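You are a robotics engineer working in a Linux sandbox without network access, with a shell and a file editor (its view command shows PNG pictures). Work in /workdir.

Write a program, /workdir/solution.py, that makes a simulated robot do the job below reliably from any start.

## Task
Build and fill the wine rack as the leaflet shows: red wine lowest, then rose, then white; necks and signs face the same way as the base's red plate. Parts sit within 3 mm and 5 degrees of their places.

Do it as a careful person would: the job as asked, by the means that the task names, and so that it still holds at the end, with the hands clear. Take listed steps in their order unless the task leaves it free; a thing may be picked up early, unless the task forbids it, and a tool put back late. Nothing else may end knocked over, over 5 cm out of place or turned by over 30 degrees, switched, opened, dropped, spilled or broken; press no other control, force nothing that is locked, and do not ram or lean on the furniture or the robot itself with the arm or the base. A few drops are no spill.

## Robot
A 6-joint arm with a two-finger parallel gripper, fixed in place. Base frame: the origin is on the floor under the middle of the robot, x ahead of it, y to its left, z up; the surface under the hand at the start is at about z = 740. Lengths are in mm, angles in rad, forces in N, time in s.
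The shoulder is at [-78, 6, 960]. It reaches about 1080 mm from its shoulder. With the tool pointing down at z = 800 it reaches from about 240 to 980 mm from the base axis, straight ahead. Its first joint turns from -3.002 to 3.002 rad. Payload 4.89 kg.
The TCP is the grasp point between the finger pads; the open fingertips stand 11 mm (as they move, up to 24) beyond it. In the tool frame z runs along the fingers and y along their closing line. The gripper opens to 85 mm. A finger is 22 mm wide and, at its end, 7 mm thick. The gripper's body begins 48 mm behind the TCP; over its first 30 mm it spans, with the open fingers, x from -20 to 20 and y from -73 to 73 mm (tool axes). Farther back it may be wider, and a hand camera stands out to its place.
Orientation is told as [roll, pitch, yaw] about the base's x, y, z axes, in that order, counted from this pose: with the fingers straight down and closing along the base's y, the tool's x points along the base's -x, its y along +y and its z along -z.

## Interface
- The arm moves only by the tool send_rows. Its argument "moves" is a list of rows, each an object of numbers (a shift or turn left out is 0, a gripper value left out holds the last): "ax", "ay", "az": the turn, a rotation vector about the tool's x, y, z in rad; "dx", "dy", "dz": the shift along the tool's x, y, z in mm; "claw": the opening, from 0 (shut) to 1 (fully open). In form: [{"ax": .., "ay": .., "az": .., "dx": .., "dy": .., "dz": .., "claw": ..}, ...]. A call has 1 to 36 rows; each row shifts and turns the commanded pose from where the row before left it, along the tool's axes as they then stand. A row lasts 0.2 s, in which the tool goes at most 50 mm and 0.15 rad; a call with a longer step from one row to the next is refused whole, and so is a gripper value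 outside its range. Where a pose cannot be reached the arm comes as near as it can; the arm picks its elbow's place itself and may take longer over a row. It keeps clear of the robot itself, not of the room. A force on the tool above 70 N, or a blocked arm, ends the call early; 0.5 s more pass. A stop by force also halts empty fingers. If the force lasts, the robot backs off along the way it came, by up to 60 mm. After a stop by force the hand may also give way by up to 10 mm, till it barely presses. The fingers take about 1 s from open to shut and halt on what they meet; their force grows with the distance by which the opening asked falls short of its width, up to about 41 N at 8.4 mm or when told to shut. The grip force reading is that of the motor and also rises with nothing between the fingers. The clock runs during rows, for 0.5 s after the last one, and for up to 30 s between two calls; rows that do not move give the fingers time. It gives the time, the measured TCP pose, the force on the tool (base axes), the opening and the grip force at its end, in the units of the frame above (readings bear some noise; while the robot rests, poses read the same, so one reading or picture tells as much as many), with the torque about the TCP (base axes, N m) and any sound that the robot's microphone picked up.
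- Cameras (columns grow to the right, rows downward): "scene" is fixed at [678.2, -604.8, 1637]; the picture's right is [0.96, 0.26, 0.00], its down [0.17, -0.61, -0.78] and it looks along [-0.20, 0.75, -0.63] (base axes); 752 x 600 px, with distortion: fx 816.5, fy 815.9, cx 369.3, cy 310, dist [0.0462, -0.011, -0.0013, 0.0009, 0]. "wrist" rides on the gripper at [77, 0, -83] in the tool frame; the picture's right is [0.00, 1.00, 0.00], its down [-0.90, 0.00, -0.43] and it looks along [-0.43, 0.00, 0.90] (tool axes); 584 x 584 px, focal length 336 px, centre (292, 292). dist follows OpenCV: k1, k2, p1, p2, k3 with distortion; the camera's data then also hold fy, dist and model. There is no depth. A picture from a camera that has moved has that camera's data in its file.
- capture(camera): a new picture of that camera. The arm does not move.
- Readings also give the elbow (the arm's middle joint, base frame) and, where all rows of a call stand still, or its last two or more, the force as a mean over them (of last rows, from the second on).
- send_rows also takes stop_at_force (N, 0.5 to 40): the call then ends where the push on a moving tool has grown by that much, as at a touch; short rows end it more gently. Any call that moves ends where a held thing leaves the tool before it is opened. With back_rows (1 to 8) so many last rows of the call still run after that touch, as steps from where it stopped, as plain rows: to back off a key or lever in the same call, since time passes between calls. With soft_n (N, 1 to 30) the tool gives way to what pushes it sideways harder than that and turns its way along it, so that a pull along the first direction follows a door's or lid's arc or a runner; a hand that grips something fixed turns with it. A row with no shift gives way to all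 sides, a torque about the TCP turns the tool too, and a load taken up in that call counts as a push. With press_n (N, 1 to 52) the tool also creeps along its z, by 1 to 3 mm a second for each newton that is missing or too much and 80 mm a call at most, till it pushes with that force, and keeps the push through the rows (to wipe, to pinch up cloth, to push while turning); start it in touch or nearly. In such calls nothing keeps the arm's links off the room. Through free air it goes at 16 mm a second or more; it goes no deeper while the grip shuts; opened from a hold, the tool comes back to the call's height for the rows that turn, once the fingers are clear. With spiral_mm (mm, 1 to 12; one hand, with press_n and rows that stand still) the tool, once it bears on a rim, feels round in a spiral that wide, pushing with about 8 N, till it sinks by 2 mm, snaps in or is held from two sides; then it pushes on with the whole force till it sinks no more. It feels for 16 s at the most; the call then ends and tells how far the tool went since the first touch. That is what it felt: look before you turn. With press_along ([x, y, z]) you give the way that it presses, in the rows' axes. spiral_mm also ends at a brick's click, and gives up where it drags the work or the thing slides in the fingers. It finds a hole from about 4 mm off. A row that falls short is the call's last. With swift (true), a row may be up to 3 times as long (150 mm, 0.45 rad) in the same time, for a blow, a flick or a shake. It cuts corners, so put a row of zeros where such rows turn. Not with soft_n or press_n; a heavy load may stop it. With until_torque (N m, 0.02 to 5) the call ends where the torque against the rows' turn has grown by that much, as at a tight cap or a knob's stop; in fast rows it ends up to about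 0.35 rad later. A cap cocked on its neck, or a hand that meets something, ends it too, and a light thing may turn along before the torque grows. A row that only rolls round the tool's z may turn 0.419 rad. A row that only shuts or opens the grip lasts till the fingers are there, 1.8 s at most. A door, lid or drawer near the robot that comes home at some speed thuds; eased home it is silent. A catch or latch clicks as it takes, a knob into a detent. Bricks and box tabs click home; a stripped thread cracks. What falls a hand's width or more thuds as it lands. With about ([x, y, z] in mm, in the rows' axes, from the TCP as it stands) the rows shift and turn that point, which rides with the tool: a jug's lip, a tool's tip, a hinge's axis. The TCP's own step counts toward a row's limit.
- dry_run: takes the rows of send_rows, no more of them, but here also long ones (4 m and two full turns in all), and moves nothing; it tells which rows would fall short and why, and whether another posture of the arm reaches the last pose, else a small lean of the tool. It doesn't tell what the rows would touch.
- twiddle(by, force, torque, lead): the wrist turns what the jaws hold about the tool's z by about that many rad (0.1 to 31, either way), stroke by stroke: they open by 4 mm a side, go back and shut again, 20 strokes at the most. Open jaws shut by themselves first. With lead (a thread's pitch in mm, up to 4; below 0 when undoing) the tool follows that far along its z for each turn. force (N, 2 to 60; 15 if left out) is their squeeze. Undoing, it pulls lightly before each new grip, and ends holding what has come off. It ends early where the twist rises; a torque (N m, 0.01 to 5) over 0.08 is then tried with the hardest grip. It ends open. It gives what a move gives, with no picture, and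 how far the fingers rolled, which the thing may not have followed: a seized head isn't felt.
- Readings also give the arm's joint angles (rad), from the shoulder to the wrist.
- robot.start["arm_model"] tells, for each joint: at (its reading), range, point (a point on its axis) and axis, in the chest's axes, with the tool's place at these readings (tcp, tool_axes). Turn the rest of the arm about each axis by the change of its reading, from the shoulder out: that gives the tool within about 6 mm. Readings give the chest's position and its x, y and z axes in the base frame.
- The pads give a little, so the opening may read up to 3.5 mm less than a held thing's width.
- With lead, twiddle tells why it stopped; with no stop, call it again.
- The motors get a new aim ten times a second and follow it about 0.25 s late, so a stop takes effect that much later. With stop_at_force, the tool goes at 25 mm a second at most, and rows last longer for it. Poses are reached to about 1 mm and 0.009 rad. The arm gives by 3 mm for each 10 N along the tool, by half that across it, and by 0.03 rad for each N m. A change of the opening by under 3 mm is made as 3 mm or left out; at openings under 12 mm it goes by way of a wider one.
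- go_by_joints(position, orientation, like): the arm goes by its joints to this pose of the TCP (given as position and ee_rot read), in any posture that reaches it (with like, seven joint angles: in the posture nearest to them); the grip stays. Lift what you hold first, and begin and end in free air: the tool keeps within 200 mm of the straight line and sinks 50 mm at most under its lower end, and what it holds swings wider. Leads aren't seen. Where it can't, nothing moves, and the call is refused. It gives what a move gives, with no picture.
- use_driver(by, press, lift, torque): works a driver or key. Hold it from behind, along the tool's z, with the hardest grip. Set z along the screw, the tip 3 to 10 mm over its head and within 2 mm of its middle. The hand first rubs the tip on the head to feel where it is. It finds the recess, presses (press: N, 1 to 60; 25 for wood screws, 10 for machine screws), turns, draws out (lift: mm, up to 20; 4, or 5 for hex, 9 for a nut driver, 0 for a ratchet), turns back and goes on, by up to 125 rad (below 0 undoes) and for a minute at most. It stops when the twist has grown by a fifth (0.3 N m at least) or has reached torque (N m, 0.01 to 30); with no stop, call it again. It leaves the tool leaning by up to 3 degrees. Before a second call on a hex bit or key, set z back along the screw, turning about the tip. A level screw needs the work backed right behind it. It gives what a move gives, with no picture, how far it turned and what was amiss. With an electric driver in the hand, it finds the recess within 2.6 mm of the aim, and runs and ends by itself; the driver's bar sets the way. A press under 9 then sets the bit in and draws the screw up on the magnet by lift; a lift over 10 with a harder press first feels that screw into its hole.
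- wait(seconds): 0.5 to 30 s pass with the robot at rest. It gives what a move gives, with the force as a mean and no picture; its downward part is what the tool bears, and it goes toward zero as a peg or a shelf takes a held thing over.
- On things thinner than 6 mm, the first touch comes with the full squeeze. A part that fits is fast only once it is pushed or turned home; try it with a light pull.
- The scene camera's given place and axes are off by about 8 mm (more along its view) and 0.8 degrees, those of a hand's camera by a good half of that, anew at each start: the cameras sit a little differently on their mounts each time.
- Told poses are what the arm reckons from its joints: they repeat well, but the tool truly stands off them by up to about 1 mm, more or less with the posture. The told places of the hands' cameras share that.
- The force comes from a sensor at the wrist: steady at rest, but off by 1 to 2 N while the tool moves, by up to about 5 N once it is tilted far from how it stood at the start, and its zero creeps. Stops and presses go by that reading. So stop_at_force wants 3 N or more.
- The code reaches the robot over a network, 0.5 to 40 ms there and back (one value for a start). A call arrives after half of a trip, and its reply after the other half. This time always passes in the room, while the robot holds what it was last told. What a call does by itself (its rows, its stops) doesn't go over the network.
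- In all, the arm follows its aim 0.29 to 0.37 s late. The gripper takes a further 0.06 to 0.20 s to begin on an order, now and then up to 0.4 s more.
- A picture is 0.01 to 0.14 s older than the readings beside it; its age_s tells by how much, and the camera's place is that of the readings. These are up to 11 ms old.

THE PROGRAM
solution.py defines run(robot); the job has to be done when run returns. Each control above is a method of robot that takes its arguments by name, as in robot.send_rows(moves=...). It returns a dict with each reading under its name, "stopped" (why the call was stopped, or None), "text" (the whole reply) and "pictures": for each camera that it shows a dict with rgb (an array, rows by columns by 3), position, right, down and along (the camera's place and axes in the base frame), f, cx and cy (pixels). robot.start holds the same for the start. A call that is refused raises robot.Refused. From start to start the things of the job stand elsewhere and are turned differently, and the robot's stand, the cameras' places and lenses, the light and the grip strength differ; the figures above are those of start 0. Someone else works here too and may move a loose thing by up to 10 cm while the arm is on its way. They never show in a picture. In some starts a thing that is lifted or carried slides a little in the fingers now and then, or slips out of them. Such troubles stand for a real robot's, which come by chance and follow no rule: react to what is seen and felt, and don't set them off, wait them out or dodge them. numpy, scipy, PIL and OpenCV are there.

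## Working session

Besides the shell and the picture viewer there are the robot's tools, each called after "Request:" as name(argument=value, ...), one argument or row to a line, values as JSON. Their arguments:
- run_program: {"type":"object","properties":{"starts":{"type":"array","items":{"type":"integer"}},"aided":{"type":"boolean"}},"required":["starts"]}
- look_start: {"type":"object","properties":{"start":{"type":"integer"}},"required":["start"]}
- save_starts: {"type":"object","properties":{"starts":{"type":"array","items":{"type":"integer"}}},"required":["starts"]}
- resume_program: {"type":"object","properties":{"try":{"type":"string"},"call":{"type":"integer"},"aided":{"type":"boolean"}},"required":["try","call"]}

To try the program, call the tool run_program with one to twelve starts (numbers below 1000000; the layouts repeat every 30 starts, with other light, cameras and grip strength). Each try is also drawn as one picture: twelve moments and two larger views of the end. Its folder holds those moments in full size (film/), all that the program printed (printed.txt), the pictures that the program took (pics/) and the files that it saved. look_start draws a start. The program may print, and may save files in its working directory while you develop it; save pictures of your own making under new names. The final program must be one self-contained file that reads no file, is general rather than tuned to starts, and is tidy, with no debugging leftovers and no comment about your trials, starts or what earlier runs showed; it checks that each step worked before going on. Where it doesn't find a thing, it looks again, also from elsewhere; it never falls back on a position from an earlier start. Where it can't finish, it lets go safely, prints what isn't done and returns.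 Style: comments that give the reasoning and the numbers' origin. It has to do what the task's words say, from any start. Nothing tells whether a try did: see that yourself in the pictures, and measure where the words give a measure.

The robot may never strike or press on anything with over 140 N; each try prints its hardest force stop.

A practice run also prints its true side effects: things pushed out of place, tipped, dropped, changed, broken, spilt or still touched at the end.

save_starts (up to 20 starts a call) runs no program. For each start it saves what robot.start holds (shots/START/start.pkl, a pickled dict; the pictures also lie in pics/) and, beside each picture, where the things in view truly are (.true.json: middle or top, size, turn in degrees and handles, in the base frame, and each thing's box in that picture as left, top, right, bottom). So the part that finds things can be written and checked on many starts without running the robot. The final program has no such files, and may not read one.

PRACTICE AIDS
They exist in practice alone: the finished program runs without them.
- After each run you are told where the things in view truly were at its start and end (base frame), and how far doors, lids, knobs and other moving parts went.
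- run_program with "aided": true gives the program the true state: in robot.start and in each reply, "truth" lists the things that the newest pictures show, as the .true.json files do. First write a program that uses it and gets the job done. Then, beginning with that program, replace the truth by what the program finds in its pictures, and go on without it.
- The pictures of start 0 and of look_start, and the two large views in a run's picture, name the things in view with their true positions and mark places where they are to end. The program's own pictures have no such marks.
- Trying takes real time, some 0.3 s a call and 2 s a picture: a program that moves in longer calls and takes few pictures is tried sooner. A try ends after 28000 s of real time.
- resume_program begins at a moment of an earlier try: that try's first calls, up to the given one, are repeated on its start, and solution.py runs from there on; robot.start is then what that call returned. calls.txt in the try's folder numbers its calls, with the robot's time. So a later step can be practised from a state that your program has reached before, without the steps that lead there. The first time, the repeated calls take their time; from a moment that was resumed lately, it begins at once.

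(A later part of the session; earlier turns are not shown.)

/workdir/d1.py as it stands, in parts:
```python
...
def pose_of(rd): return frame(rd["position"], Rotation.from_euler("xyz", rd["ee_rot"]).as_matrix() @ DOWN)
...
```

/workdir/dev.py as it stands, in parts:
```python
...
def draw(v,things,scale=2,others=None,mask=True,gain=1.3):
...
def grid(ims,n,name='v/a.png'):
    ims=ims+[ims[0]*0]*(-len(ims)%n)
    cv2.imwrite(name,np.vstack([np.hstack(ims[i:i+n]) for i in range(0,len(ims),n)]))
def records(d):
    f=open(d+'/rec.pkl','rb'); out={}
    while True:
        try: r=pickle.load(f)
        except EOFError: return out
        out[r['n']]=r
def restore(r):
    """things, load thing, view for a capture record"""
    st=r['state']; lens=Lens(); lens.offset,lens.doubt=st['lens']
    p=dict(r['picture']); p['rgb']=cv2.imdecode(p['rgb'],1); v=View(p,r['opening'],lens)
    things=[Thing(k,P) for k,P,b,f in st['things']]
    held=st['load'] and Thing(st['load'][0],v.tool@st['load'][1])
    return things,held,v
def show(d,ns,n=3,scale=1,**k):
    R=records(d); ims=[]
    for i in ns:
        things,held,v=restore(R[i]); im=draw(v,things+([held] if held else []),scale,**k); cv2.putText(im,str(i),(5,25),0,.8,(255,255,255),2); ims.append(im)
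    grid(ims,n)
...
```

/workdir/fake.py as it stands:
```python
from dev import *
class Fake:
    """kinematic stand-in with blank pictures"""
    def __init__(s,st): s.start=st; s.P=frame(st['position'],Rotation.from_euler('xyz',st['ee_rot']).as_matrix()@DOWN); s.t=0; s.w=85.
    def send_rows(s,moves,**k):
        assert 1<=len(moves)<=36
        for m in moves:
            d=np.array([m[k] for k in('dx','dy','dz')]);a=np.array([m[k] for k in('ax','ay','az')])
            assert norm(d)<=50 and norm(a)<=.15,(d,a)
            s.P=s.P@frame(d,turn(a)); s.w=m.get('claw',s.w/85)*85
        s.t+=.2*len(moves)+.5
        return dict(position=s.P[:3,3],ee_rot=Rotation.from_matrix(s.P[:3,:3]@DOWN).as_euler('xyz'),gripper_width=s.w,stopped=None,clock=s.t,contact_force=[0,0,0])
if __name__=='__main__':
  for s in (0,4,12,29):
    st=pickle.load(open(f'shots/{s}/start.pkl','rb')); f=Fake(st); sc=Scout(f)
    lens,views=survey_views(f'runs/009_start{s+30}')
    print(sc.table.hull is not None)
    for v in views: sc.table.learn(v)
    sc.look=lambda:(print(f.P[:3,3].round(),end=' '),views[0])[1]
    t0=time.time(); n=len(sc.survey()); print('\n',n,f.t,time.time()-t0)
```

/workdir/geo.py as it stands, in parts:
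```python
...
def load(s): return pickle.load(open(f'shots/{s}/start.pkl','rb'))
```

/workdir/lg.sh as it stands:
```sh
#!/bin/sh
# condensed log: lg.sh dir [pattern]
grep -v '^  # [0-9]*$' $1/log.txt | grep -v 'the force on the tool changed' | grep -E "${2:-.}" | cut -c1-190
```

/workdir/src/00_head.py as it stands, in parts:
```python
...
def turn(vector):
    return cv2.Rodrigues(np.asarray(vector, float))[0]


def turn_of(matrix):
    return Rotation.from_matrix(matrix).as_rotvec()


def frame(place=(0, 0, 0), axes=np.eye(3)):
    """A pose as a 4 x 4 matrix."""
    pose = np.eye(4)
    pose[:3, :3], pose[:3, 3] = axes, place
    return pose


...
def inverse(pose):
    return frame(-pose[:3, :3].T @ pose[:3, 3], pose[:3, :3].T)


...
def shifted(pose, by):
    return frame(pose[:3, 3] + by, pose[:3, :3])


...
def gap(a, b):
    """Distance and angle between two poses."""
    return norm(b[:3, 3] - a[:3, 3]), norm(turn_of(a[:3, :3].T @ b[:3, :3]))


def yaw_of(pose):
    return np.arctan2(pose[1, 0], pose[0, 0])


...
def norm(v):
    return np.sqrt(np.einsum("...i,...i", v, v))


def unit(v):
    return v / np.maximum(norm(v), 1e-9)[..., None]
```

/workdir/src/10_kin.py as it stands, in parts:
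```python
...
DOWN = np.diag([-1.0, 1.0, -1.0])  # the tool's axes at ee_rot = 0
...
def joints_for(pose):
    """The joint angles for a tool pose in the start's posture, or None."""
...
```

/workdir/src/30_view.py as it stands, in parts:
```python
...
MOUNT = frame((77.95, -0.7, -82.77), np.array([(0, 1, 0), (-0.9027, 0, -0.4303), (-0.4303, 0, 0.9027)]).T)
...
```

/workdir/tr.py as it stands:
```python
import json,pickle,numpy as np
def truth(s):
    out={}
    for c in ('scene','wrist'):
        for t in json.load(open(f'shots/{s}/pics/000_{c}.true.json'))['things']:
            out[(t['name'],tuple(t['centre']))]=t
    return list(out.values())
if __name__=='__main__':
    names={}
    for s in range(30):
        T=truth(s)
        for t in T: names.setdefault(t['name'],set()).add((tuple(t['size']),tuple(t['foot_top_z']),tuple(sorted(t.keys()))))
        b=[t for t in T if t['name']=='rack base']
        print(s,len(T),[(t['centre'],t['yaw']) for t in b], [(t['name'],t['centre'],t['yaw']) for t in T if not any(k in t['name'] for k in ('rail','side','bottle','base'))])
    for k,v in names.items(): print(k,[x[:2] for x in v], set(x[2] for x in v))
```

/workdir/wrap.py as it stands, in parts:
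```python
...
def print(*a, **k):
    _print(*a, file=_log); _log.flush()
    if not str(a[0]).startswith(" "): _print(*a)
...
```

View /workdir/v/a.png

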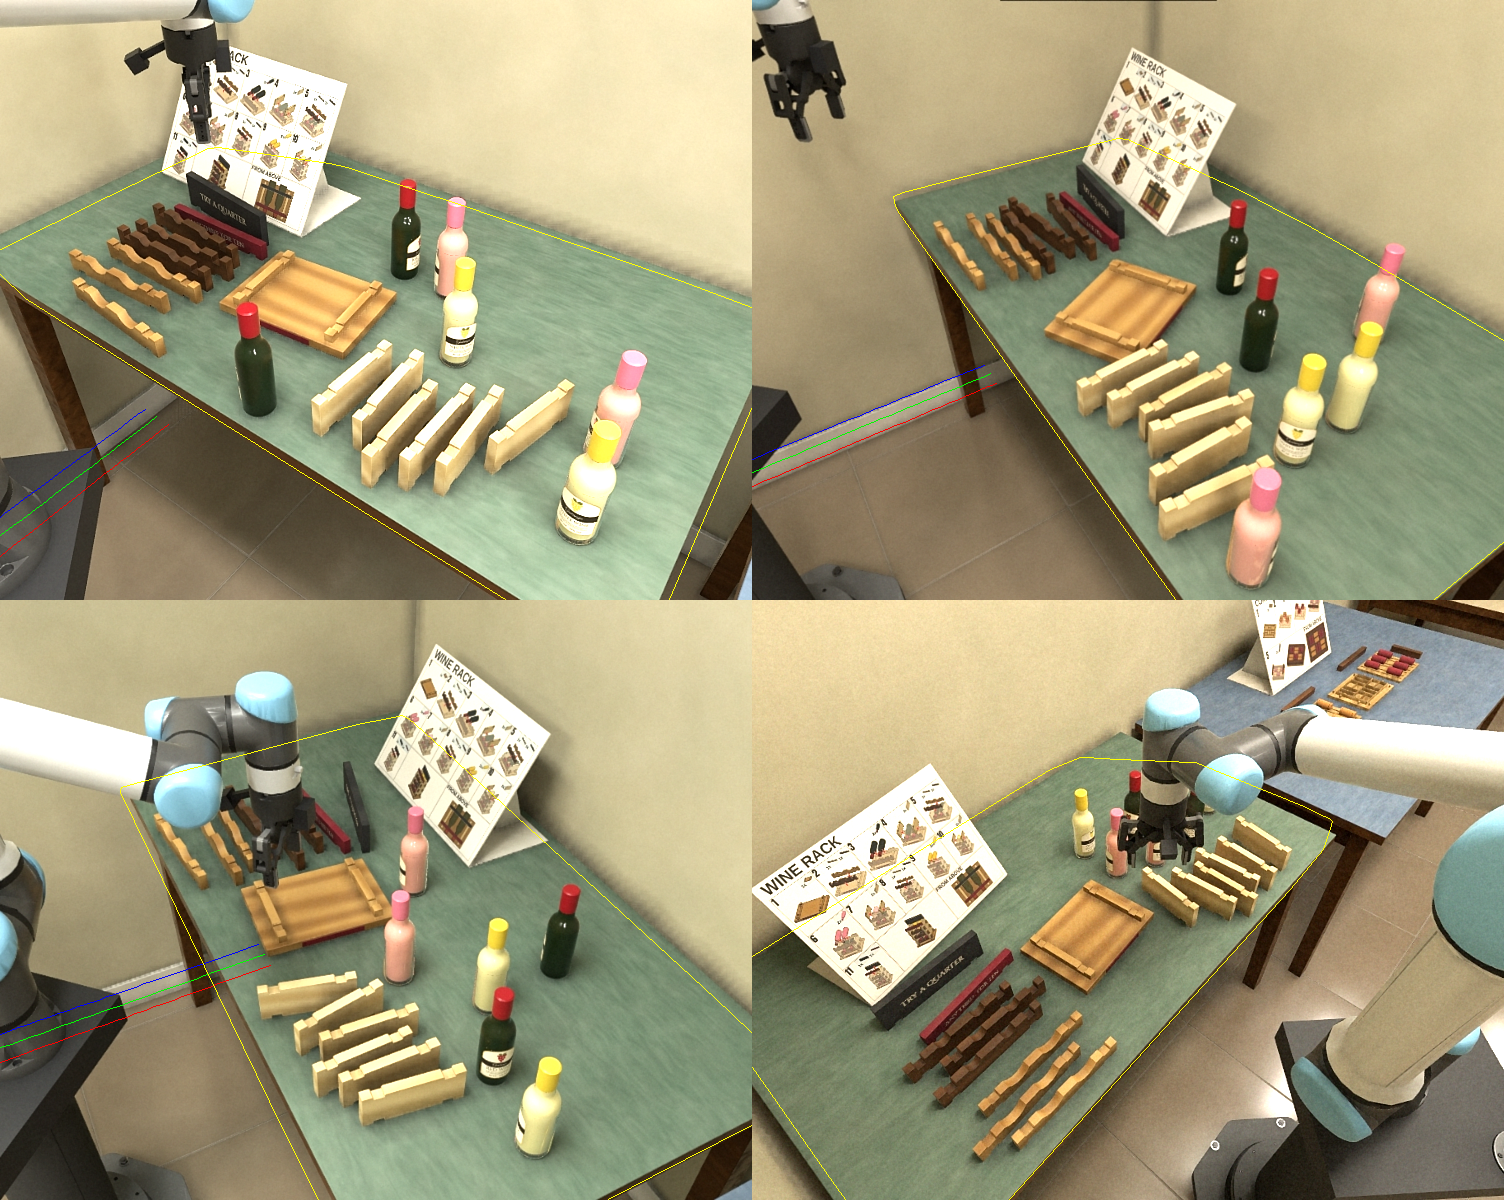

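```bash
cd /workdir && for s in 3 7 8 14 18; do echo "=== $s"; grep -v '^  File\|^    [a-z~^]\|^     ' runs/012_start$s/log.txt | grep -v '^  # [0-9]*$' | tail -14 | cut -c1-220; done; cat t10.py
```

```text
=== 3
   marks base 1.8809205293655396 None
   marks red sign None 2.997342348098755
   marks black sign None 3.972217082977295
 == 0 oak rail True t 68 cost 2.0 0.0
   locate oak rail 1 0.79 178.0 [0.109 0.   ]
   locate oak rail 1 0.83 452.0 [0.73 0.  ]
   gripped None 16.1 37.8 [-0.3  0.6 -0.1] [0.872 0.008]
   lifted 16.1 [-0.2  0.  -1.1] [0.02, -0.04, 0.0]
  # 53 stopped: stopped in row 5: the held thing left the tool; the commanded pose is now the measured one
the arm was stopped: stopped in row 5: the held thing left the tool; the commanded pose is now the measured one 0 [169. 577. 925.] 0.0
CRASH ceback (most recent call last):
ValueError: The truth value of an array with more than one element is ambiguous. Use a.any() or a.all()

real s 128 cpu 29
=== 7
   locate red wine 1 0.95 84.0 [0.383 0.001]
   locate red wine 1 0.9 249.0 [0.229 0.048]
   gripped None 51.1 26.2 [-0.7  0.2  0. ] [0.854 0.004]
   lifted 51.1 [-0.2  0.3 -4.8] [-0.01, -0.2, 0.03]
   in hand 0.76 131 [-0.46 -0.21 -1.16] [ 0.002 -0.003 -0.004]
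   off [-0.13 -0.39 -1.84] 0.0132
  # 107 stopped: stopped in row 16: the force on the tool changed by as much as was asked; the commanded pose now lies on the row's line, as far along as the tool got
   down True [0.23 0.49 0.14] [ 0.5 -0.2 -1.8] [0.09, 0.11, 0.11]
   locate red wine 1 0.37 155.0 [1.188 0.   ]
the red wine is not where it was 3 [732. 479. 931.] 84.8
CRASH ceback (most recent call last):
ValueError: The truth value of an array with more than one element is ambiguous. Use a.any() or a.all()

real s 233 cpu 36
=== 8
   locate base 2 0.93 663.0 [0.474 0.002]
   locate oak rail 1 0.97 194.0 [0.199 0.006]
   sits True [-0.12 -0.01  0.08] [-0.005  0.002  0.001]
 == 1 dark rail True t 151 cost 2.0 0.0
   locate dark rail 1 0.97 195.0 [0.165 0.   ]
   locate dark rail 1 0.93 482.0 [0.264 0.   ]
   gripped None 16.0 38.4 [-0.2 -0.8  0.5] [0.712 0.003]
   lifted 16.0 [-0.1 -0.3 -1. ] [0.01, -0.02, 0.0]
  # 77 stopped: stopped in row 4: the held thing left the tool; the commanded pose is now the measured one
the arm was stopped: stopped in row 4: the held thing left the tool; the commanded pose is now the measured one 1 [166. 700. 907.] 0.0
CRASH ceback (most recent call last):
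ValueError: The truth value of an array with more than one element is ambiguous. Use a.any() or a.all()

real s 177 cpu 34
=== 14
   locate base 8 0.71 940.0 [0.276 0.004]
   locate oak rail 1 0.88 197.0 [0.345 0.008]
   sits True [-0.09 -0.02 -0.27] [-0.008  0.004  0.001]
 == 7 dark rail True t 360 cost 2.88 0.0
   locate dark rail 1 0.86 197.0 [0.329 0.001]
   locate dark rail 1 0.89 485.0 [0.133 0.001]
   gripped None 15.9 41.1 [0.  0.1 0.5] [0.391 0.003]
   lifted 15.9 [ 0.1  0.  -1.1] [0.0, 0.02, -0.01]
  # 169 stopped: stopped in row 9: the held thing left the tool; the commanded pose is now the measured one
the arm was stopped: stopped in row 9: the held thing left the tool; the commanded pose is now the measured one 7 [ 184.  691. 1020.] 0.0
CRASH ceback (most recent call last):
ValueError: The truth value of an array with more than one element is ambiguous. Use a.any() or a.all()

real s 311 cpu 38
=== 18
   locate base 1 0.98 251.0 [0.111 0.001]
   off [ 0.91 -0.88  0.01] 0.0079
  # 56 stopped: stopped in row 15: the force on the tool changed by as much as was asked; the commanded pose now lies on the row's line, as far along as the tool got
   down True [ 0.59 -0.52  5.49] [ 1.5 -0.7  0.3] [-0.01, -0.01, 0.02]
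   in hand 0.91 175 [-0.06  0.05 -0.25] [-0.    -0.006 -0.   ]
   locate base 1 0.9 248.0 [0.107 0.002]
   off [ 1.04 -0.29  0.07] 0.0081
  # 60 stopped: stopped in row 14: the force on the tool changed by as much as was asked; the commanded pose now lies on the row's line, as far along as the tool got
   down True [-0.74  0.49  7.33] [0.1 0.  1.4] [-0.13, -0.21, 0.0]
the oak rail does not go home 0 [556. 544. 834.] 16.1
CRASH ceback (most recent call last):
ValueError: The truth value of an array with more than one element is ambiguous. Use a.any() or a.all()

real s 155 cpu 28
from fake import *
def setup(s):
    st=pickle.load(open(f'shots/{s%30}/start.pkl','rb')); b=Planner(Fake(st))
    T,hull,off=pickle.load(open(f'lay/{s}.pkl','rb')); b.things+=[Thing(k,p) for k,p in T]; b.table.outline(hull)
    tb=[t for t in true_things(s) if t.kind=='base'][0]; b.base.pose=tb.pose
    return b
def ab(k): return ''.join(w[0] for w in k.split()) if k!='rose wine' else 'pw'
def sim(b):
    t0=time.time(); out=[]; steps=leaflet_steps(b.base); here=shifted(b.arm.pose,[0,0,1160-b.arm.pose[2,3]]); n=0
    while steps:
        if not any(t.kind==steps[0][0] for t in b.loose): steps=steps[1:]; continue
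        m=b.next_move(steps); n+=1; tag=''
        if m.cost==np.inf or n>6:
            out.append(ab(steps[0][0])+'FAIL'); part=[t for t in b.loose if t.kind==steps[0][0]][0]; part.pose=b.base.pose@steps[0][1]; b.built[part]=steps[0][1]; steps=steps[1:]; n=0; continue
        part,g=m.part,m.grasp
        if not b.space.route(here,backed(part.pose@g.pose,BACK),g.opening,None,(188,0)): tag+='!way1'
        leg,sp=b.best_put(part,m.goal,g.held,g.width,b.fixed,b.loose)
        if part is b.base: sp=np.eye(4); tag+=f'({gap(part.pose,m.goal)[0]:.0f})'
        else:
            b.things.remove(part)
            if not b.space.route(shifted(part.pose@g.pose,HOVER*EZ),shifted(m.goal@sp@g.held,HOVER*EZ),g.width,(part,inverse(g.held)),(188,0)): tag+='!way2'
            b.things.append(part)
        here=backed(m.goal@sp@g.held,LEAVE); part.pose=m.goal@sp
        if m.place is not None: b.built[part]=m.place; steps=steps[1:]; n=0; out.append(f'{ab(part.kind)}{m.cost:.0f}{tag}')
        else: out.append(f'[{ab(part.kind)}{"" if part.upright else "_"}{m.cost:.0f}{tag}]')
    return ' '.join(out)+f' {time.time()-t0:.0f}s'
if __name__=='__main__':
  for s in map(int,sys.argv[1:]):
    b=setup(s); print(s,round(norm(b.base.middle[:2]-HUB[:2])),sim(b),flush=True)
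```

```bash
cd /workdir && sh lg.sh runs/012_start18 | head -40; python -c "
from dev import *
show('runs/012_start18',[50,54,58],3,1)"; cat runs/012_start18/printed.txt | tail -30 | cut -c1-200
```

```text
   marks base None None
   marks red sign None 2.869255542755127
   marks black sign None 3.6714930534362793
   locate base 1 0.78 470.0 [0.614 0.   ]
   marks base None 3.2823946475982666
 == 0 oak rail True t 92 cost 2.0 0.0
   locate oak rail 1 0.86 186.0 [0.458 0.   ]
   locate oak rail 1 0.9 442.0 [0.514 0.   ]
   gripped None 16.1 35.1 [-0.1 -0.4  1.4] [0.911 0.008]
   lifted 16.1 [ 0.1 -0.1 -1.2] [0.02, 0.0, -0.01]
   in hand 0.91 176 [-1.11  0.12 -0.7 ] [-0.001 -0.007 -0.001]
   locate base 1 0.92 254.0 [0.676 0.001]
   off [-0.19  0.53 -0.89] 0.0076
   down True [ 1.19 -0.03  5.29] [ 1.5 -0.1  0.4] [-0.09, 0.01, 0.03]
   in hand 0.87 175 [-0.03  0.   -0.  ] [-0.    -0.005 -0.001]
   locate base 1 0.98 251.0 [0.111 0.001]
   off [ 0.91 -0.88  0.01] 0.0079
   down True [ 0.59 -0.52  5.49] [ 1.5 -0.7  0.3] [-0.01, -0.01, 0.02]
   in hand 0.91 175 [-0.06  0.05 -0.25] [-0.    -0.006 -0.   ]
   locate base 1 0.9 248.0 [0.107 0.002]
   off [ 1.04 -0.29  0.07] 0.0081
   down True [-0.74  0.49  7.33] [0.1 0.  1.4] [-0.13, -0.21, 0.0]
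the oak rail does not go home 0 [556. 544. 834.] 16.1
CRASH ceback (most recent call last):
  File "solution.py", line 1906, in run
    try: _run(_R(robot))
         ~~~~^^^^^^^^^^^
  File "solution.py", line 1868, in run
    builder.build()
    ~~~~~~~~~~~~~^^
  File "solution.py", line 1857, in build
    print(setback.args[0], len(self.built), self.arm.pose[:3, 3].round(), self.arm.opening)
    ~~~~~^^^^^^^^^^^^^^^^^^^^^^^^^^^^^^^^^^^^^^^^^^^^^^^^^^^^^^^^^^^^^^^^^^^^^^^^^^^^^^^^^^
  File "solution.py", line 1880, in print
    if not str(a[0]).startswith(" ") and "cost" not in a: _print(*a)
                                         ^^^^^^^^^^^^^^^
ValueError: The truth value of an array with more than one element is ambiguous. Use a.any() or a.all()
real s 155 cpu 28
CRASH ceback (most recent call last):
  File "solution.py", line 1906, in run
    try: _run(_R(robot))
         ~~~~^^^^^^^^^^^
  File "solution.py", line 1868, in run
    builder.build()
    ~~~~~~~~~~~~~^^
  File "solution.py", line 1857, in build
    print(setback.args[0], len(self.built), self.arm.pose[:3, 3].round(), self.arm.opening)
    ~~~~~^^^^^^^^^^^^^^^^^^^^^^^^^^^^^^^^^^^^^^^^^^^^^^^^^^^^^^^^^^^^^^^^^^^^^^^^^^^^^^^^^^
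  File "solution.py", line 1880, in print
    if not str(a[0]).startswith(" ") and "cost" not in a: _print(*a)
                                         ^^^^^^^^^^^^^^^
ValueError: The truth value of an array with more than one element is ambiguous. Use a.any() or a.all()

real s 155 cpu 28
```

```bash
cd /workdir && cat runs/012_start18/calls.txt | tail -20; ls runs/012_start18/film
```

```text
42 99.1 s capture
43 100.7 s send_rows
44 103.8 s send_rows
45 105.3 s send_rows
46 107.5 s send_rows
47 109.9 s send_rows
48 116.4 s send_rows
49 118.7 s send_rows
50 118.8 s capture
51 120.3 s send_rows
52 123.9 s send_rows
53 126.0 s send_rows
54 126.0 s capture
55 127.7 s send_rows
56 131.2 s send_rows
57 133.3 s send_rows
58 133.3 s capture
59 134.9 s send_rows
60 138.3 s send_rows
61 140.2 s send_rows
00_0s.png
01_13s.png
02_18s.png
03_32s.png
04_45s.png
05_51s.png
06_61s.png
07_92s.png
08_105s.png
09_124s.png
10_131s.png
11_140s.png
```

```bash
cd /workdir && python -c "
from dev import *
R=records('runs/012_start18')
ims=[]
for n in (50,58):
    th,held,v=restore(R[n]); ims.append(draw(v,th+[held],1.5))
grid(ims,2)
st=R[58]['state']
b=[P for k,P,_,_ in st['things'] if k=='base'][0]; print(b[:3,3],np.degrees(yaw_of(b)))
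print([t for t in truth(18) if 'base' in t['name']])
print(R[56]['reading']['position'],R[56]['reading']['ee_rot'],R[56]['reading']['joint angles'])
"
```

```text
[529.325 495.563 740.   ] -29.658512598869663
[{'name': 'rack base', 'centre': [529.0, 496.0, 758.0], 'size': [250.0, 180.0, 36.0], 'yaw': -30.0, 'tilt': 0, 'foot_top_z': [740.0, 776.0], 'box': [416, 182, 584, 399]}]
[556.3, 543.2, 806.8] [-0.003, 0.007, -0.518] [0.646, 0.773, 0.0, 1.379, 2.145, 1.566, 1.164]
```

View /workdir/v/a.png

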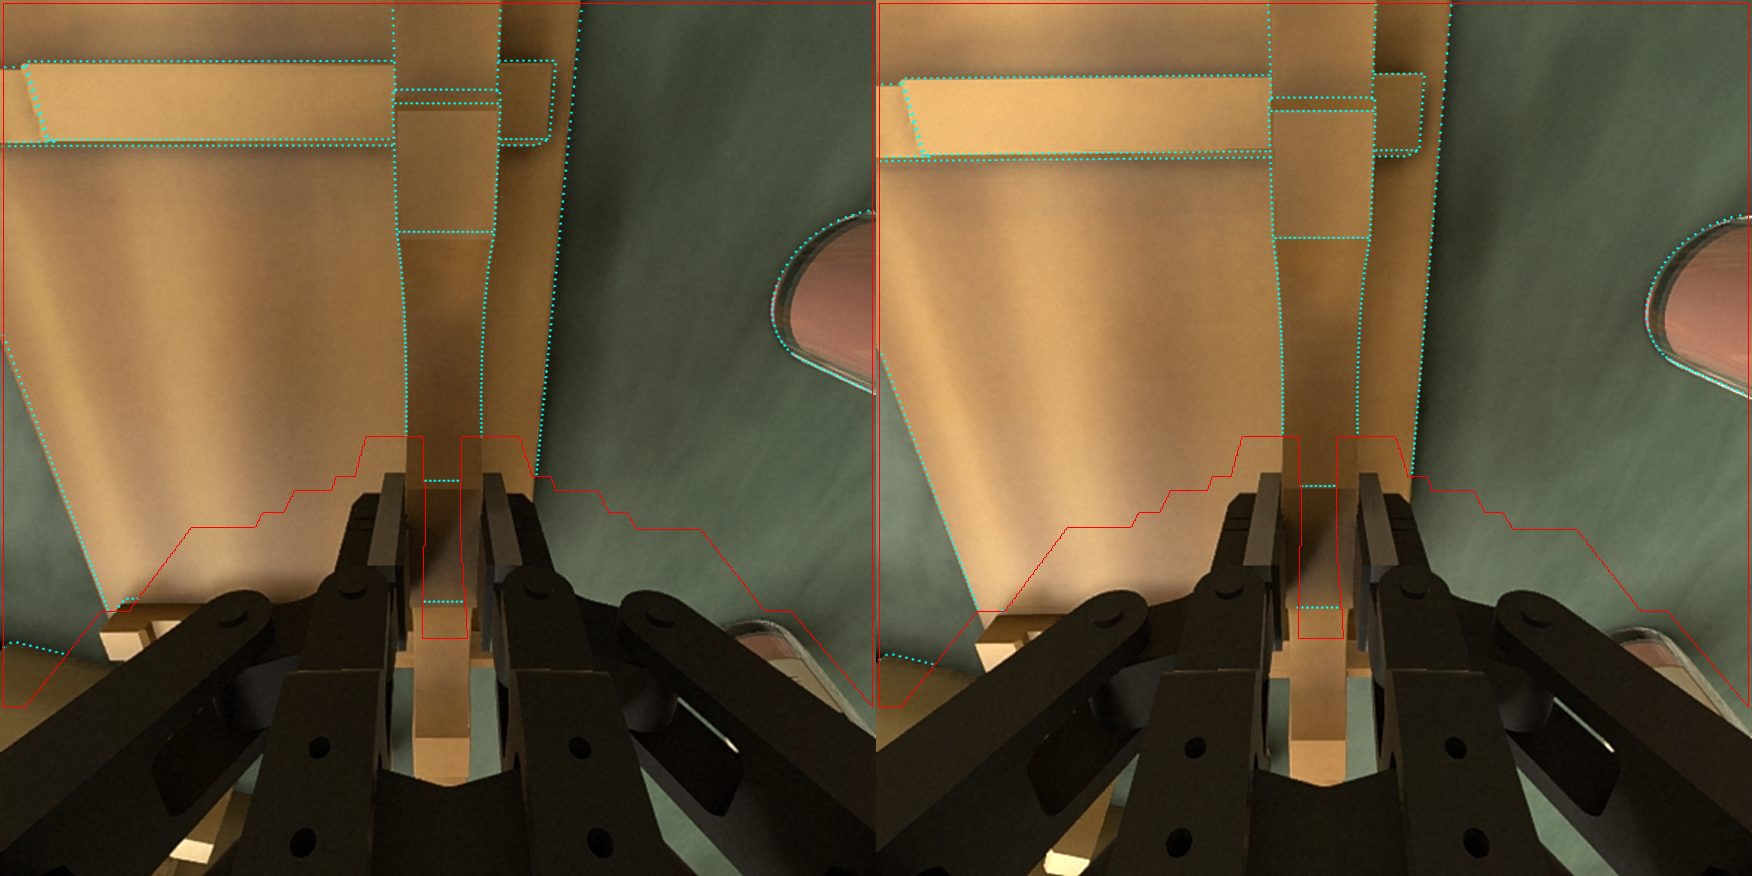

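```bash
cd /workdir && cat > d3.py <<'E'
from d1 import *
import glob
rows=[]
for d in ['runs/012_start15','runs/011_start31','runs/012_start14','runs/012_start18']:
    R=records(d); E=[]
    prev=None
    for n in sorted(R):
        r=R[n]
        if 'reading' not in r: continue
        if prev is not None and not r['reading']['stopped'] and r['name']=='send_rows':
            P=pose_of(prev); ps=[P]
            for m in r['args']['moves']:
                P=P@frame([m['dx'],m['dy'],m['dz']],turn([m['ax'],m['ay'],m['az']])); ps.append(P)
            qs=[joints_for(p) for p in ps]; qm=joints_for(pose_of(r['reading']))
            if all(q is not None for q in qs) and qm is not None:
                qs=np.array(qs); 
                # last direction with backlash
                dirs=[]
                for j in range(6):
                    dq=qs[-1,j]-qs[::-1,j]; k=np.flatnonzero(np.abs(dq)>0.004); dirs.append(np.sign(dq[k[0]]) if len(k) else 0)
                E.append(np.r_[qm-qs[-1],dirs,pose_of(r['reading'])[:3,3]-ps[-1][:3,3],turn_of(pose_of(r['reading'])[:3,:3]@ps[-1][:3,:3].T),n, 'stop_at_force' in r['args']])
        prev=r['reading']
    E=np.array(E); print(d,len(E),'pos sd',E[:,12:15].std(0),'rot sd',E[:,15:18].std(0)*1e3)
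    for j in range(6): print('  j',j,[ (s,(E[E[:,6+j]==s,j].mean()*1e3).round(2),(E[E[:,6+j]==s,j].std()*1e3).round(2),(E[:,6+j]==s).sum()) for s in (-1,0,1)])
    rows.append(E)
pickle.dump(rows,open('v/E.pkl','wb'))
E
python d3.py; for d in runs/012_start15 runs/011_start31; do sh lg.sh $d 'down' | cut -c1-100; done
```

```text
runs/012_start15 249 pos sd [0.459 0.5   0.907] rot sd [2.907 2.76  2.506]
  j 0 [(-1, -0.27, 1.6, 65), (0, 0.01, 1.07, 121), (1, 0.21, 1.74, 63)]
  j 1 [(-1, 0.07, 2.02, 69), (0, 0.03, 1.83, 55), (1, -0.26, 2.76, 125)]
  j 2 [(-1, 0.25, 4.65, 74), (0, -0.6, 2.93, 53), (1, 0.28, 4.61, 122)]
  j 3 [(-1, -0.03, 4.17, 69), (0, -0.7, 4.77, 49), (1, 0.25, 5.67, 131)]
  j 4 [(-1, -0.39, 3.27, 53), (0, -0.14, 2.66, 136), (1, 0.74, 3.11, 60)]
  j 5 [(-1, -0.59, 3.06, 65), (0, 0.05, 2.28, 122), (1, 0.29, 4.0, 62)]
runs/011_start31 271 pos sd [0.444 0.471 0.92 ] rot sd [3.211 2.914 2.882]
  j 0 [(-1, -0.22, 1.76, 72), (0, -0.09, 1.43, 135), (1, -0.1, 1.61, 64)]
  j 1 [(-1, -0.03, 2.56, 80), (0, -0.05, 2.34, 59), (1, -0.07, 2.43, 132)]
  j 2 [(-1, 0.08, 3.58, 79), (0, -0.58, 3.55, 59), (1, 0.39, 4.31, 133)]
  j 3 [(-1, 0.39, 4.25, 76), (0, -1.09, 5.05, 52), (1, 0.0, 5.55, 143)]
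  j 4 [(-1, -0.38, 3.23, 69), (0, -0.13, 3.16, 155), (1, 0.35, 2.67, 47)]
  j 5 [(-1, -0.2, 4.28, 58), (0, 0.18, 2.57, 131), (1, -0.55, 3.51, 82)]
runs/012_start14 109 pos sd [0.496 0.572 0.588] rot sd [3.277 3.112 2.502]
  j 0 [(-1, -0.15, 1.89, 33), (0, -0.25, 1.31, 47), (1, 0.53, 2.19, 29)]
  j 1 [(-1, -0.25, 1.77, 29), (0, -0.49, 3.55, 28), (1, -0.09, 2.26, 52)]
  j 2 [(-1, 0.93, 6.35, 32), (0, -0.93, 4.49, 23), (1, 0.68, 3.47, 54)]
  j 3 [(-1, -0.06, 3.79, 31), (0, -1.65, 7.59, 24), (1, 0.74, 4.47, 54)]
  j 4 [(-1, 0.19, 4.03, 32), (0, -0.19, 3.19, 52), (1, 0.38, 4.35, 25)]
  j 5 [(-1, 0.63, 3.31, 24), (0, -0.06, 2.57, 60), (1, -0.22, 3.46, 25)]
runs/012_start18 33 pos sd [0.664 0.655 0.641] rot sd [2.724 3.753 3.274]
  j 0 [(-1, -0.12, 1.15, 11), (0, -0.32, 0.52, 13), (1, 0.16, 1.16, 9)]
  j 1 [(-1, -0.72, 3.37, 11), (0, 1.52, 3.86, 7), (1, -0.62, 2.86, 15)]
  j 2 [(-1, -0.12, 4.78, 12), (0, -3.33, 7.26, 8), (1, 3.31, 6.31, 13)]
  j 3 [(-1, -1.71, 5.46, 10), (0, -1.89, 6.25, 7), (1, 2.84, 6.31, 16)]
  j 4 [(-1, -1.47, 3.31, 9), (0, 0.03, 3.0, 19), (1, 0.47, 2.61, 5)]
  j 5 [(-1, 1.37, 3.11, 6), (0, -0.58, 2.4, 19), (1, -0.3, 4.08, 8)]
   down True [-0.03 -0.24 -0.14] [ 0.1 -0.3  1.5] [0.07, 0.01, 0.02]
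   down True [-0.34 -0.16 -1.28] [-0.3 -0.8  3.8] [-0.05, 0.23, -0.01]
   down True [ 0.5  -0.17  1.17] [ 0.8 -1.4 -0.7] [0.04, -0.12, -0.09]
   down True [-0.7  -0.03  0.65] [ 0.5 -1.5 -1.3] [0.0, 0.01, 0.06]
   down True [ 0.16 -0.28 -0.07] [-0.4 -0.3  2.5] [0.13, -0.01, 0.03]
   down True [-0.11  0.   -0.28] [ 0.1 -0.2  2.2] [0.0, -0.01, 0.02]
   down True [-0.33  0.21 -0.16] [ 0.  -0.3  2.1] [0.05, 0.01, 0.03]
   down False [-0.08  0.14  0.04] [-1.4 -1.2  5.6] [0.1, -0.08, 0.02]
   down True [ 0.32 -0.67 -0.46] [-0.3 -1.6 -0.3] [0.03, -0.22, -0.05]
   down True [-0.15  0.85  1.13] [ 1.2 -1.  -1.2] [-0.1, -0.1, 0.06]
   down False [-0.19  0.63 -0.36] [-1.4 -1.   8. ] [0.07, 0.0, 0.03]
   down False [-0.15  0.36 -0.52] [-1.1 -1.2  8.6] [0.02, 0.02, 0.06]
   down True [-0.32  0.15 -0.02] [0.2 0.3 2.6] [0.03, -0.09, 0.02]
   down True [ 0.47  0.31 -0.29] [-0.2 -1.1  3. ] [0.2, -0.06, 0.06]
   down True [0.48 0.17 0.23] [ 0.3 -1.4 -0.2] [0.12, -0.07, -0.06]
   down True [-0.3   0.41  0.62] [ 0.7 -0.6  0.5] [-0.26, -0.18, 0.07]
   down True [-0.17  0.4  -0.29] [-0.7  0.   3.3] [-0.01, -0.07, 0.04]
   down False [-0.36  0.34 -0.41] [-1.1 -1.   8.7] [0.0, -0.07, 0.02]
   down False [-0.02  0.4  -1.26] [-0.9 -0.5  5.8] [-0.08, 0.03, 0.03]
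   down False [ 0.06  0.03 -1.61] [-1.7 -1.1  6.4] [0.21, -0.3, 0.04]
   down None [ 0.25  0.68 -0.15] [-0.9 -0.8  5.5] [-0.22, 0.33, 0.01]
   down None [ 0.61 -0.25 -1.36] [ 0.  -1.5 -1. ] [0.17, 0.12, -0.02]
   down None [0.23 0.04 0.31] [-1.4 -0.7  3.8] [-0.05, 0.0, 0.0]
   down None [0.18 0.33 0.22] [-1.6 -1.   4.6] [0.01, -0.21, 0.0]
   down None [-0.14  0.28 -0.63] [ 0.  -1.4  3. ] [0.05, 0.04, 0.02]
   down None [ 0.1   0.1  -0.01] [-0.9 -1.4  3.9] [0.13, -0.22, -0.03]
   down None [ 0.02 -0.22 -0.34] [ 0.7 -2.2  1.6] [0.32, 0.19, 0.19]
   down None [ 0.71 -0.7  -0.61] [-1.1  0.3  2.7] [0.26, 0.23, 0.06]
   down None [-0.22  0.19 -0.33] [-0.6 -1.4  4.5] [0.05, 0.02, 0.03]
   down None [ 0.41  0.27 -0.79] [-0.6 -0.9  4.4] [-0.01, -0.01, 0.03]
   down None [-0.58  0.29 -0.49] [-0.4 -0.7  3.7] [0.07, 0.01, 0.01]
```

```bash
cd /workdir && cat > d3.py <<'E'
from d1 import *
d='runs/012_start18'
R=records(d); prev=None
for n in sorted(R):
    r=R[n]
    if 'reading' not in r: continue
    if prev is not None:
        P=pose_of(prev); ps=[P]
        for m in r['args']['moves']:
            P=P@frame([m['dx'],m['dy'],m['dz']],turn([m['ax'],m['ay'],m['az']])); ps.append(P)
        M=pose_of(r['reading'])
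        k=max(len(ps)-4,0)
        print(n,len(ps)-1,'S' if r['reading']['stopped'] else ' ','move',(ps[-1][:3,3]-ps[0][:3,3]).round(1),(turn_of(ps[-1][:3,:3]@ps[0][:3,:3].T)*1e3).round(0),'err',(M[:3,3]-ps[-1][:3,3]).round(1),(turn_of(M[:3,:3]@ps[-1][:3,:3].T)*1e3).round(0))
    prev=r['reading']
print(R[56]['reading']['text']); print(R[55]['reading'].keys())
E
python d3.py | tail -32
```

```text
39 15   move [-223.6  286.2   78.4] [-507. -145.  991.] err [0.5 0.6 1.3] [-1. -1. -1.]
41 11   move [  69.3   17.1 -168. ] [ -70.  212. -220.] err [ 0.1  0.5 -1. ] [ 6. -3.  5.]
43 4   move [  0.1  -0.  -24. ] [-6.  3. -4.] err [-0.2 -1.  -0.1] [-4. -1. -6.]
44 12   move [  0.2   1.  -59.9] [4. 1. 6.] err [-0.1  0.8  0.4] [-3.  7.  3.]
45 2   move [0. 0. 0.] [0. 0. 0.] err [0. 0. 0.] [0. 0. 0.]
46 7   move [-0.  0. 34.] [0. 0. 0.] err [ 0.   0.2 -0.1] [ 1. -1.  1.]
47 8   move [ -0.   0. 200.] [-0.  0.  0.] err [-0.3 -0.7 -0.2] [-1.  1.  0.]
48 29   move [ 285.4 -132.3  -16.1] [  -10.    -6. -2885.] err [-0.5 -0.3 -0.2] [ 3. -4. -2.]
49 8   move [   0.5    0.3 -159.8] [-3.  4.  2.] err [-0.6 -0.8  0.2] [ 2. -1. -2.]
51 4   move [-0.2  0.5 -8.9] [1. 8. 0.] err [ 0.6  0.6 -0. ] [0. 2. 0.]
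52 16 S move [ -0.6  -0.6 -30. ] [-0. -2. -0.] err [ 1.2 -0.   9.3] [-3. -7.  1.]
53 7   move [-1.2  0.  28.7] [ 3.  7. -1.] err [-0.7  0.8 -0. ] [-1. 11.  2.]
55 4   move [ 0.9 -0.9 -8. ] [ 3. -6. -4.] err [-0.2 -0.4  0.9] [ 4. -5.  3.]
56 16 S move [  0.2   0.4 -30.9] [-4.  5. -3.] err [ 0.6 -0.5  9.5] [-4. -4.  2.]
57 7   move [-0.6  0.5 28.5] [ 4.  4. -2.] err [-1.   0.3 -0.3] [ 5.  3. -5.]
59 4   move [ 1.  -0.3 -7.9] [-2.  3.  7.] err [-0.2 -0.   0.4] [ 2. -3.  1.]
60 16 S move [  0.2   0.  -30.4] [-2.  3. -1.] err [-0.7  0.5 11.3] [-5. -2. -0.]
61 6   move [ 0.7 -0.5 26.7] [5. 2. 0.] err [ 0.4  0.5 -0.7] [-2.  4. -0.]
clock: 131.2
position: [556.3, 543.2, 806.8]
ee_rot: [-0.003, 0.007, -0.518]
contact_force: [1.5, -0.7, 0.3]
ft_torque: [-0.01, -0.01, 0.02]
gripper_width: 16.1
grasp_force: 34.7
joint angles: [0.646, 0.773, 0.0, 1.379, 2.145, 1.566, 1.164]
elbow: [292.9, 184.0, 1264.0]
joints allow a turn about the tool's z of: [1.745, -4.189]
chest position: [0.3, 0.0, 960.0]
chest axes: [[1.0, 0.0, 0.0], [0.0, 1.0, 0.0], [0.0, 0.0, 1.0]]
stopped in row 15: the force on the tool changed by as much as was asked; the commanded pose now lies on the row's line, as far along as the tool got
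dict_keys(['stopped', 'text', 'clock', 'position', 'ee_rot', 'contact_force', 'ft_torque', 'gripper_width', 'grasp_force', 'joint angles', 'elbow', "joints allow a turn about the tool's z of", 'chest position', 'chest axes'])
```

```bash
cd /workdir && cat > d3.py <<'E'
from d1 import *
def chain(d):
    R=records(d); C=None; out=[]
    for n in sorted(R):
        r=R[n]
        if 'reading' not in r: continue
        M=pose_of(r['reading'])
        if C is None:
            C=frame(pickle.load(open(f'shots/{int(d.split("start")[1])%30}/start.pkl','rb'))['position'],DOWN)
            import json
            w=json.load(open(d+'/pics/000_wrist.json')); C=frame(w['position'],np.array([w['right'],w['down'],w['along']]).T)@inverse(MOUNT); C[:3,:3]=DOWN
        P=C; ps=[P]
        for m in r['args']['moves']:
            P=P@frame([m['dx'],m['dy'],m['dz']],turn([m['ax'],m['ay'],m['az']])); ps.append(P)
        st=r['reading']['stopped']
        if st and 'now the measured' in st: C=M
        elif st:
            k=int(np.argmin([norm(p[:3,3]-M[:3,3]) for p in ps])); C=ps[k]; u=unit(ps[-1][:3,3]-ps[0][:3,3]); C=shifted(C,u*(u@(M[:3,3]-C[:3,3])))
        else: C=ps[-1]
        out.append((n,ps,C,M,st,r))
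    return out
if __name__=='__main__':
  for n,ps,C,M,st,r in chain(sys.argv[1])[int(sys.argv[2]):int(sys.argv[3])]:
    print(n,len(ps)-1,'S' if st else ' ','move',(ps[-1][:3,3]-ps[0][:3,3]).round(1),(turn_of(ps[-1][:3,:3]@ps[0][:3,:3].T)*1e3).round(0),'err',(M[:3,3]-C[:3,3]).round(1),(turn_of(M[:3,:3]@C[:3,:3].T)*1e3).round(0))
E
python d3.py runs/012_start18 0 50
```

```text
1 23   move [275.9  10.3 118.2] [   0.   -2. -499.] err [2.4 0.5 0.6] [-3.  6.  3.]
3 8   move [-106.1  200.9   -0.2] [  2.  -5. 355.] err [1.9 0.5 0.8] [-1.  6.  0.]
5 8   move [-169.6  151.    -1. ] [ -4.  -1. 358.] err [ 1.3 -0.3  1. ] [-2. -1.  1.]
7 9   move [111.2 136.8  22.5] [ 144. -206.  771.] err [ 1.7 -0.5  0.7] [-1.  0. -2.]
9 9   move [ 177.4 -156.4    0.1] [  -1.   -1. -288.] err [ 2.1 -0.6  1.1] [-1.  3.  1.]
11 9   move [ 124. -202.    0.] [   0.   -3. -295.] err [2.6 0.2 0.7] [-3.  4.  3.]
13 9   move [  60.9 -229.8   -0.4] [   4.   -0. -293.] err [2.1 0.9 0.3] [-3.  3.  5.]
15 24   move [-575.2  689.3    1.3] [  -4.   -3. 1164.] err [ 0.8 -1.1  0.9] [ 0. -3.  4.]
17 9   move [-236.8   33.5   -0.2] [ -3.   6. 292.] err [ 0.6 -2.   1.7] [ 3. -1.  6.]
19 11   move [ 127.  -187.1  -22.9] [ -233.   122. -1000.] err [ 1.6 -1.6  1.1] [3. 3. 8.]
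21 26   move [106.1  61.4   0.3] [  -4.    9. 3114.] err [ 1.1 -1.5  0.8] [ 0. -0.  4.]
23 8   move [-189.6   37.5    0.2] [  2.   4. 269.] err [ 0.6 -1.9  1.5] [-2.  5. -2.]
25 16   move [-192.1  -15.9   -1.7] [  2.  -5. 272.] err [ 0.8 -2.2  1.7] [2. 0. 7.]
27 23   move [ 554.9 -108.3    1. ] [  -1.    4. -806.] err [ 1.6 -0.9  0.7] [-2.  2.  4.]
29 8   move [ 144.7 -125.4    0.6] [   4.   -1. -263.] err [ 2.1 -0.2  0.4] [3. 4. 3.]
31 8   move [ 106.4 -161.2    1.2] [  -4.   -2. -264.] err [2.7 0.1 0.5] [3. 2. 1.]
33 8   move [  60.5 -183.4   -0.4] [   1.    1. -264.] err [3.9 0.3 0.3] [-1.  4.  9.]
35 13   move [   7.7 -193.1   -0.6] [   4.   -2. -274.] err [4.5 0.5 0. ] [2. 4. 7.]
37 26   move [-358.1  430.3 -216.3] [ 469. -135. -818.] err [ 2.3 -1.1  0.8] [-1.  1.  5.]
39 15   move [-222.3  287.1   78.5] [-508. -143.  991.] err [ 1.4 -1.4  2. ] [-1. -0.  3.]
41 11   move [  69.3   17.1 -168. ] [ -70.  212. -220.] err [ 1.5 -0.9  1. ] [ 4. -3.  8.]
43 4   move [  0.   -0.1 -24. ] [-6.  3. -4.] err [ 1.4 -1.7  0.9] [ 0. -4.  2.]
44 12   move [ -0.1   1.  -59.9] [4. 1. 6.] err [ 1.6 -0.9  1.3] [-3.  3.  5.]
45 2   move [0. 0. 0.] [0. 0. 0.] err [ 1.6 -0.9  1.3] [-3.  3.  5.]
46 7   move [-0.1 -0.1 34. ] [0. 0. 0.] err [ 1.6 -0.6  1.2] [-1.  1.  6.]
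47 8   move [ -0.2  -0.2 200. ] [-0.  0.  0.] err [ 1.6 -1.1  1. ] [-3.  3.  6.]
48 29   move [ 284.7 -134.   -15.7] [   -2.     2. -2885.] err [1.8 0.3 0.4] [ 1. -2.  4.]
49 8   move [   0.3    0.2 -159.8] [-3.  4.  2.] err [ 1.5 -0.4  0.6] [ 2. -3.  2.]
51 4   move [-0.2  0.5 -8.9] [ 1.  8. -0.] err [2.1 0.2 0.6] [ 2. -0.  2.]
52 16 S move [ -0.6  -0.6 -30. ] [-0. -2. -0.] err [ 3.1 -0.  -0.1] [-1. -8.  3.]
53 7   move [-0.9  0.  28.7] [ 3.  7. -1.] err [ 2.1  0.8 -0.1] [-1.  2.  5.]
55 4   move [ 0.9 -0.9 -8. ] [ 3. -6. -4.] err [1.9 0.3 0.8] [ 3. -3.  8.]
56 16 S move [  0.1   0.3 -30.9] [-4.  5. -3.] err [2.6 0.  0. ] [-3. -5.  9.]
57 7   move [-0.5  0.4 28.5] [ 4.  4. -2.] err [ 1.5  0.4 -0.3] [ 3. -2.  3.]
59 4   move [ 1.  -0.3 -7.9] [-2.  3.  7.] err [1.2 0.4 0.1] [ 5. -5.  4.]
60 16 S move [  0.1  -0.1 -30.4] [-2.  3. -1.] err [ 0.7  1.  -0. ] [-1. -6.  3.]
61 6   move [ 0.9 -0.5 26.7] [5. 2. 0.] err [ 0.9  1.5 -0.7] [-3. -1.  3.]
```

```bash
cd /workdir && cat > d4.py <<'E'
from d1 import *
def seqs(d):
    R=records(d); prev=None; out=[]
    for n in sorted(R):
        r=R[n]
        if 'reading' not in r: continue
        if prev is not None:
            P=pose_of(prev); ps=[P]
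            for m in r['args']['moves']:
                P=P@frame([m['dx'],m['dy'],m['dz']],turn([m['ax'],m['ay'],m['az']])); ps.append(P)
            M=pose_of(r['reading']); qs=[joints_for(p) for p in ps]; qm=joints_for(M)
            ok=all(q is not None for q in qs) and qm is not None and not r['reading']['stopped'] and abs(r['reading']['contact_force'][2]-prev['contact_force'][2])<1.5
            out.append((ok,np.array(qs) if ok else None,qm,ps,M))
        prev=r['reading']
    return out
S=seqs('runs/012_start15')
# joint backlash fit
for j in range(6):
    best=[]
    for b in (0,0.0002,0.0005,0.001,0.002,0.004):
        p=0;res=[];valid=False
        for ok,qs,qm,ps,M in S:
            if not ok: valid=False; continue
            p0=p
            for dq in np.diff(qs[:,j]): p=np.clip(p-dq,-b,b)
            if valid: res.append(qm[j]-qs[-1,j]-(p-p0))
            valid=True
        best.append(np.median(np.abs(res))*1e3)
    print(j,np.round(best,2))
# cartesian backlash
for j in range(6):
    best=[]
    for b in (0,.1,.3,.5,-.3):
        b=b if j<3 else b*.009
        p=0;res=[];valid=False
        for ok,qs,qm,ps,M in S:
            if not ok: valid=False; continue
            p0=p
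            for a,c in zip(ps,ps[1:]):
                dq=np.r_[c[:3,3]-a[:3,3],turn_of(c[:3,:3]@a[:3,:3].T)][j]; p=np.clip(p-dq,-abs(b),abs(b))
            e=np.r_[M[:3,3]-ps[-1][:3,3],turn_of(M[:3,:3]@ps[-1][:3,:3].T)][j]
            if valid: res.append(e-np.sign(b)*(p-p0))
            valid=True
        best.append(np.median(np.abs(res))*(1 if j<3 else 1e3))
    print('c',j,np.round(best,2))
# error vs size of move
T=[]
for ok,qs,qm,ps,M in S:
    if ok: T.append((*gap(ps[0],ps[-1]),*gap(M,ps[-1]),len(ps)-1))
T=np.array(T)
for lo,hi in ((0,.01),(.01,12),(12,30),(30,40),(40,70),(70,300),(300,2000)):
    k=(T[:,0]>=lo)&(T[:,0]<hi); print(lo,hi,k.sum(),np.median(T[k,2]).round(2),(np.median(T[k,3])*1e3).round(1),'rot move',(np.median(T[k,1])*1e3).round(1))
E
python d4.py; grep -n "backlash" *.py | head; ls runs | head -20
```

```text
0 [0.85 0.85 1.04 1.33 1.69 1.84]
1 [1.09 1.1  1.15 1.42 1.71 1.97]
2 [2.04 2.02 2.03 2.03 2.62 3.75]
3 [2.81 2.85 2.78 2.8  3.16 4.44]
4 [1.86 2.05 2.13 2.38 2.51 3.55]
5 [1.65 1.53 1.64 1.77 2.1  2.8 ]
c 0 [0.26 0.26 0.27 0.38 0.33]
c 1 [0.26 0.27 0.35 0.4  0.35]
c 2 [0.3  0.31 0.31 0.36 0.36]
c 3 [1.9  1.55 2.35 2.87 2.32]
c 4 [1.94 2.02 2.25 2.55 2.54]
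c 5 [1.75 1.54 1.56 2.24 2.52]
0 0.01 27 0.1 1.5 rot move 0.0
0.01 12 20 0.61 5.0 rot move 8.6
12 30 20 0.54 4.4 rot move 5.1
30 40 5 0.37 2.0 rot move 0.0
40 70 38 0.73 2.7 rot move 2.3
70 300 75 0.8 4.8 rot move 380.4
300 2000 22 1.59 5.4 rot move 1515.4
d4.py:17:# joint backlash fit
d4.py:30:# cartesian backlash
002_start1
004_start0
005_start0
006_start0
007_start1
008_start29
009_start30
009_start31
009_start34
009_start40
009_start42
009_start43
009_start46
009_start49
009_start54
009_start59
010_start64
010_start72
010_start84
010_start89
```

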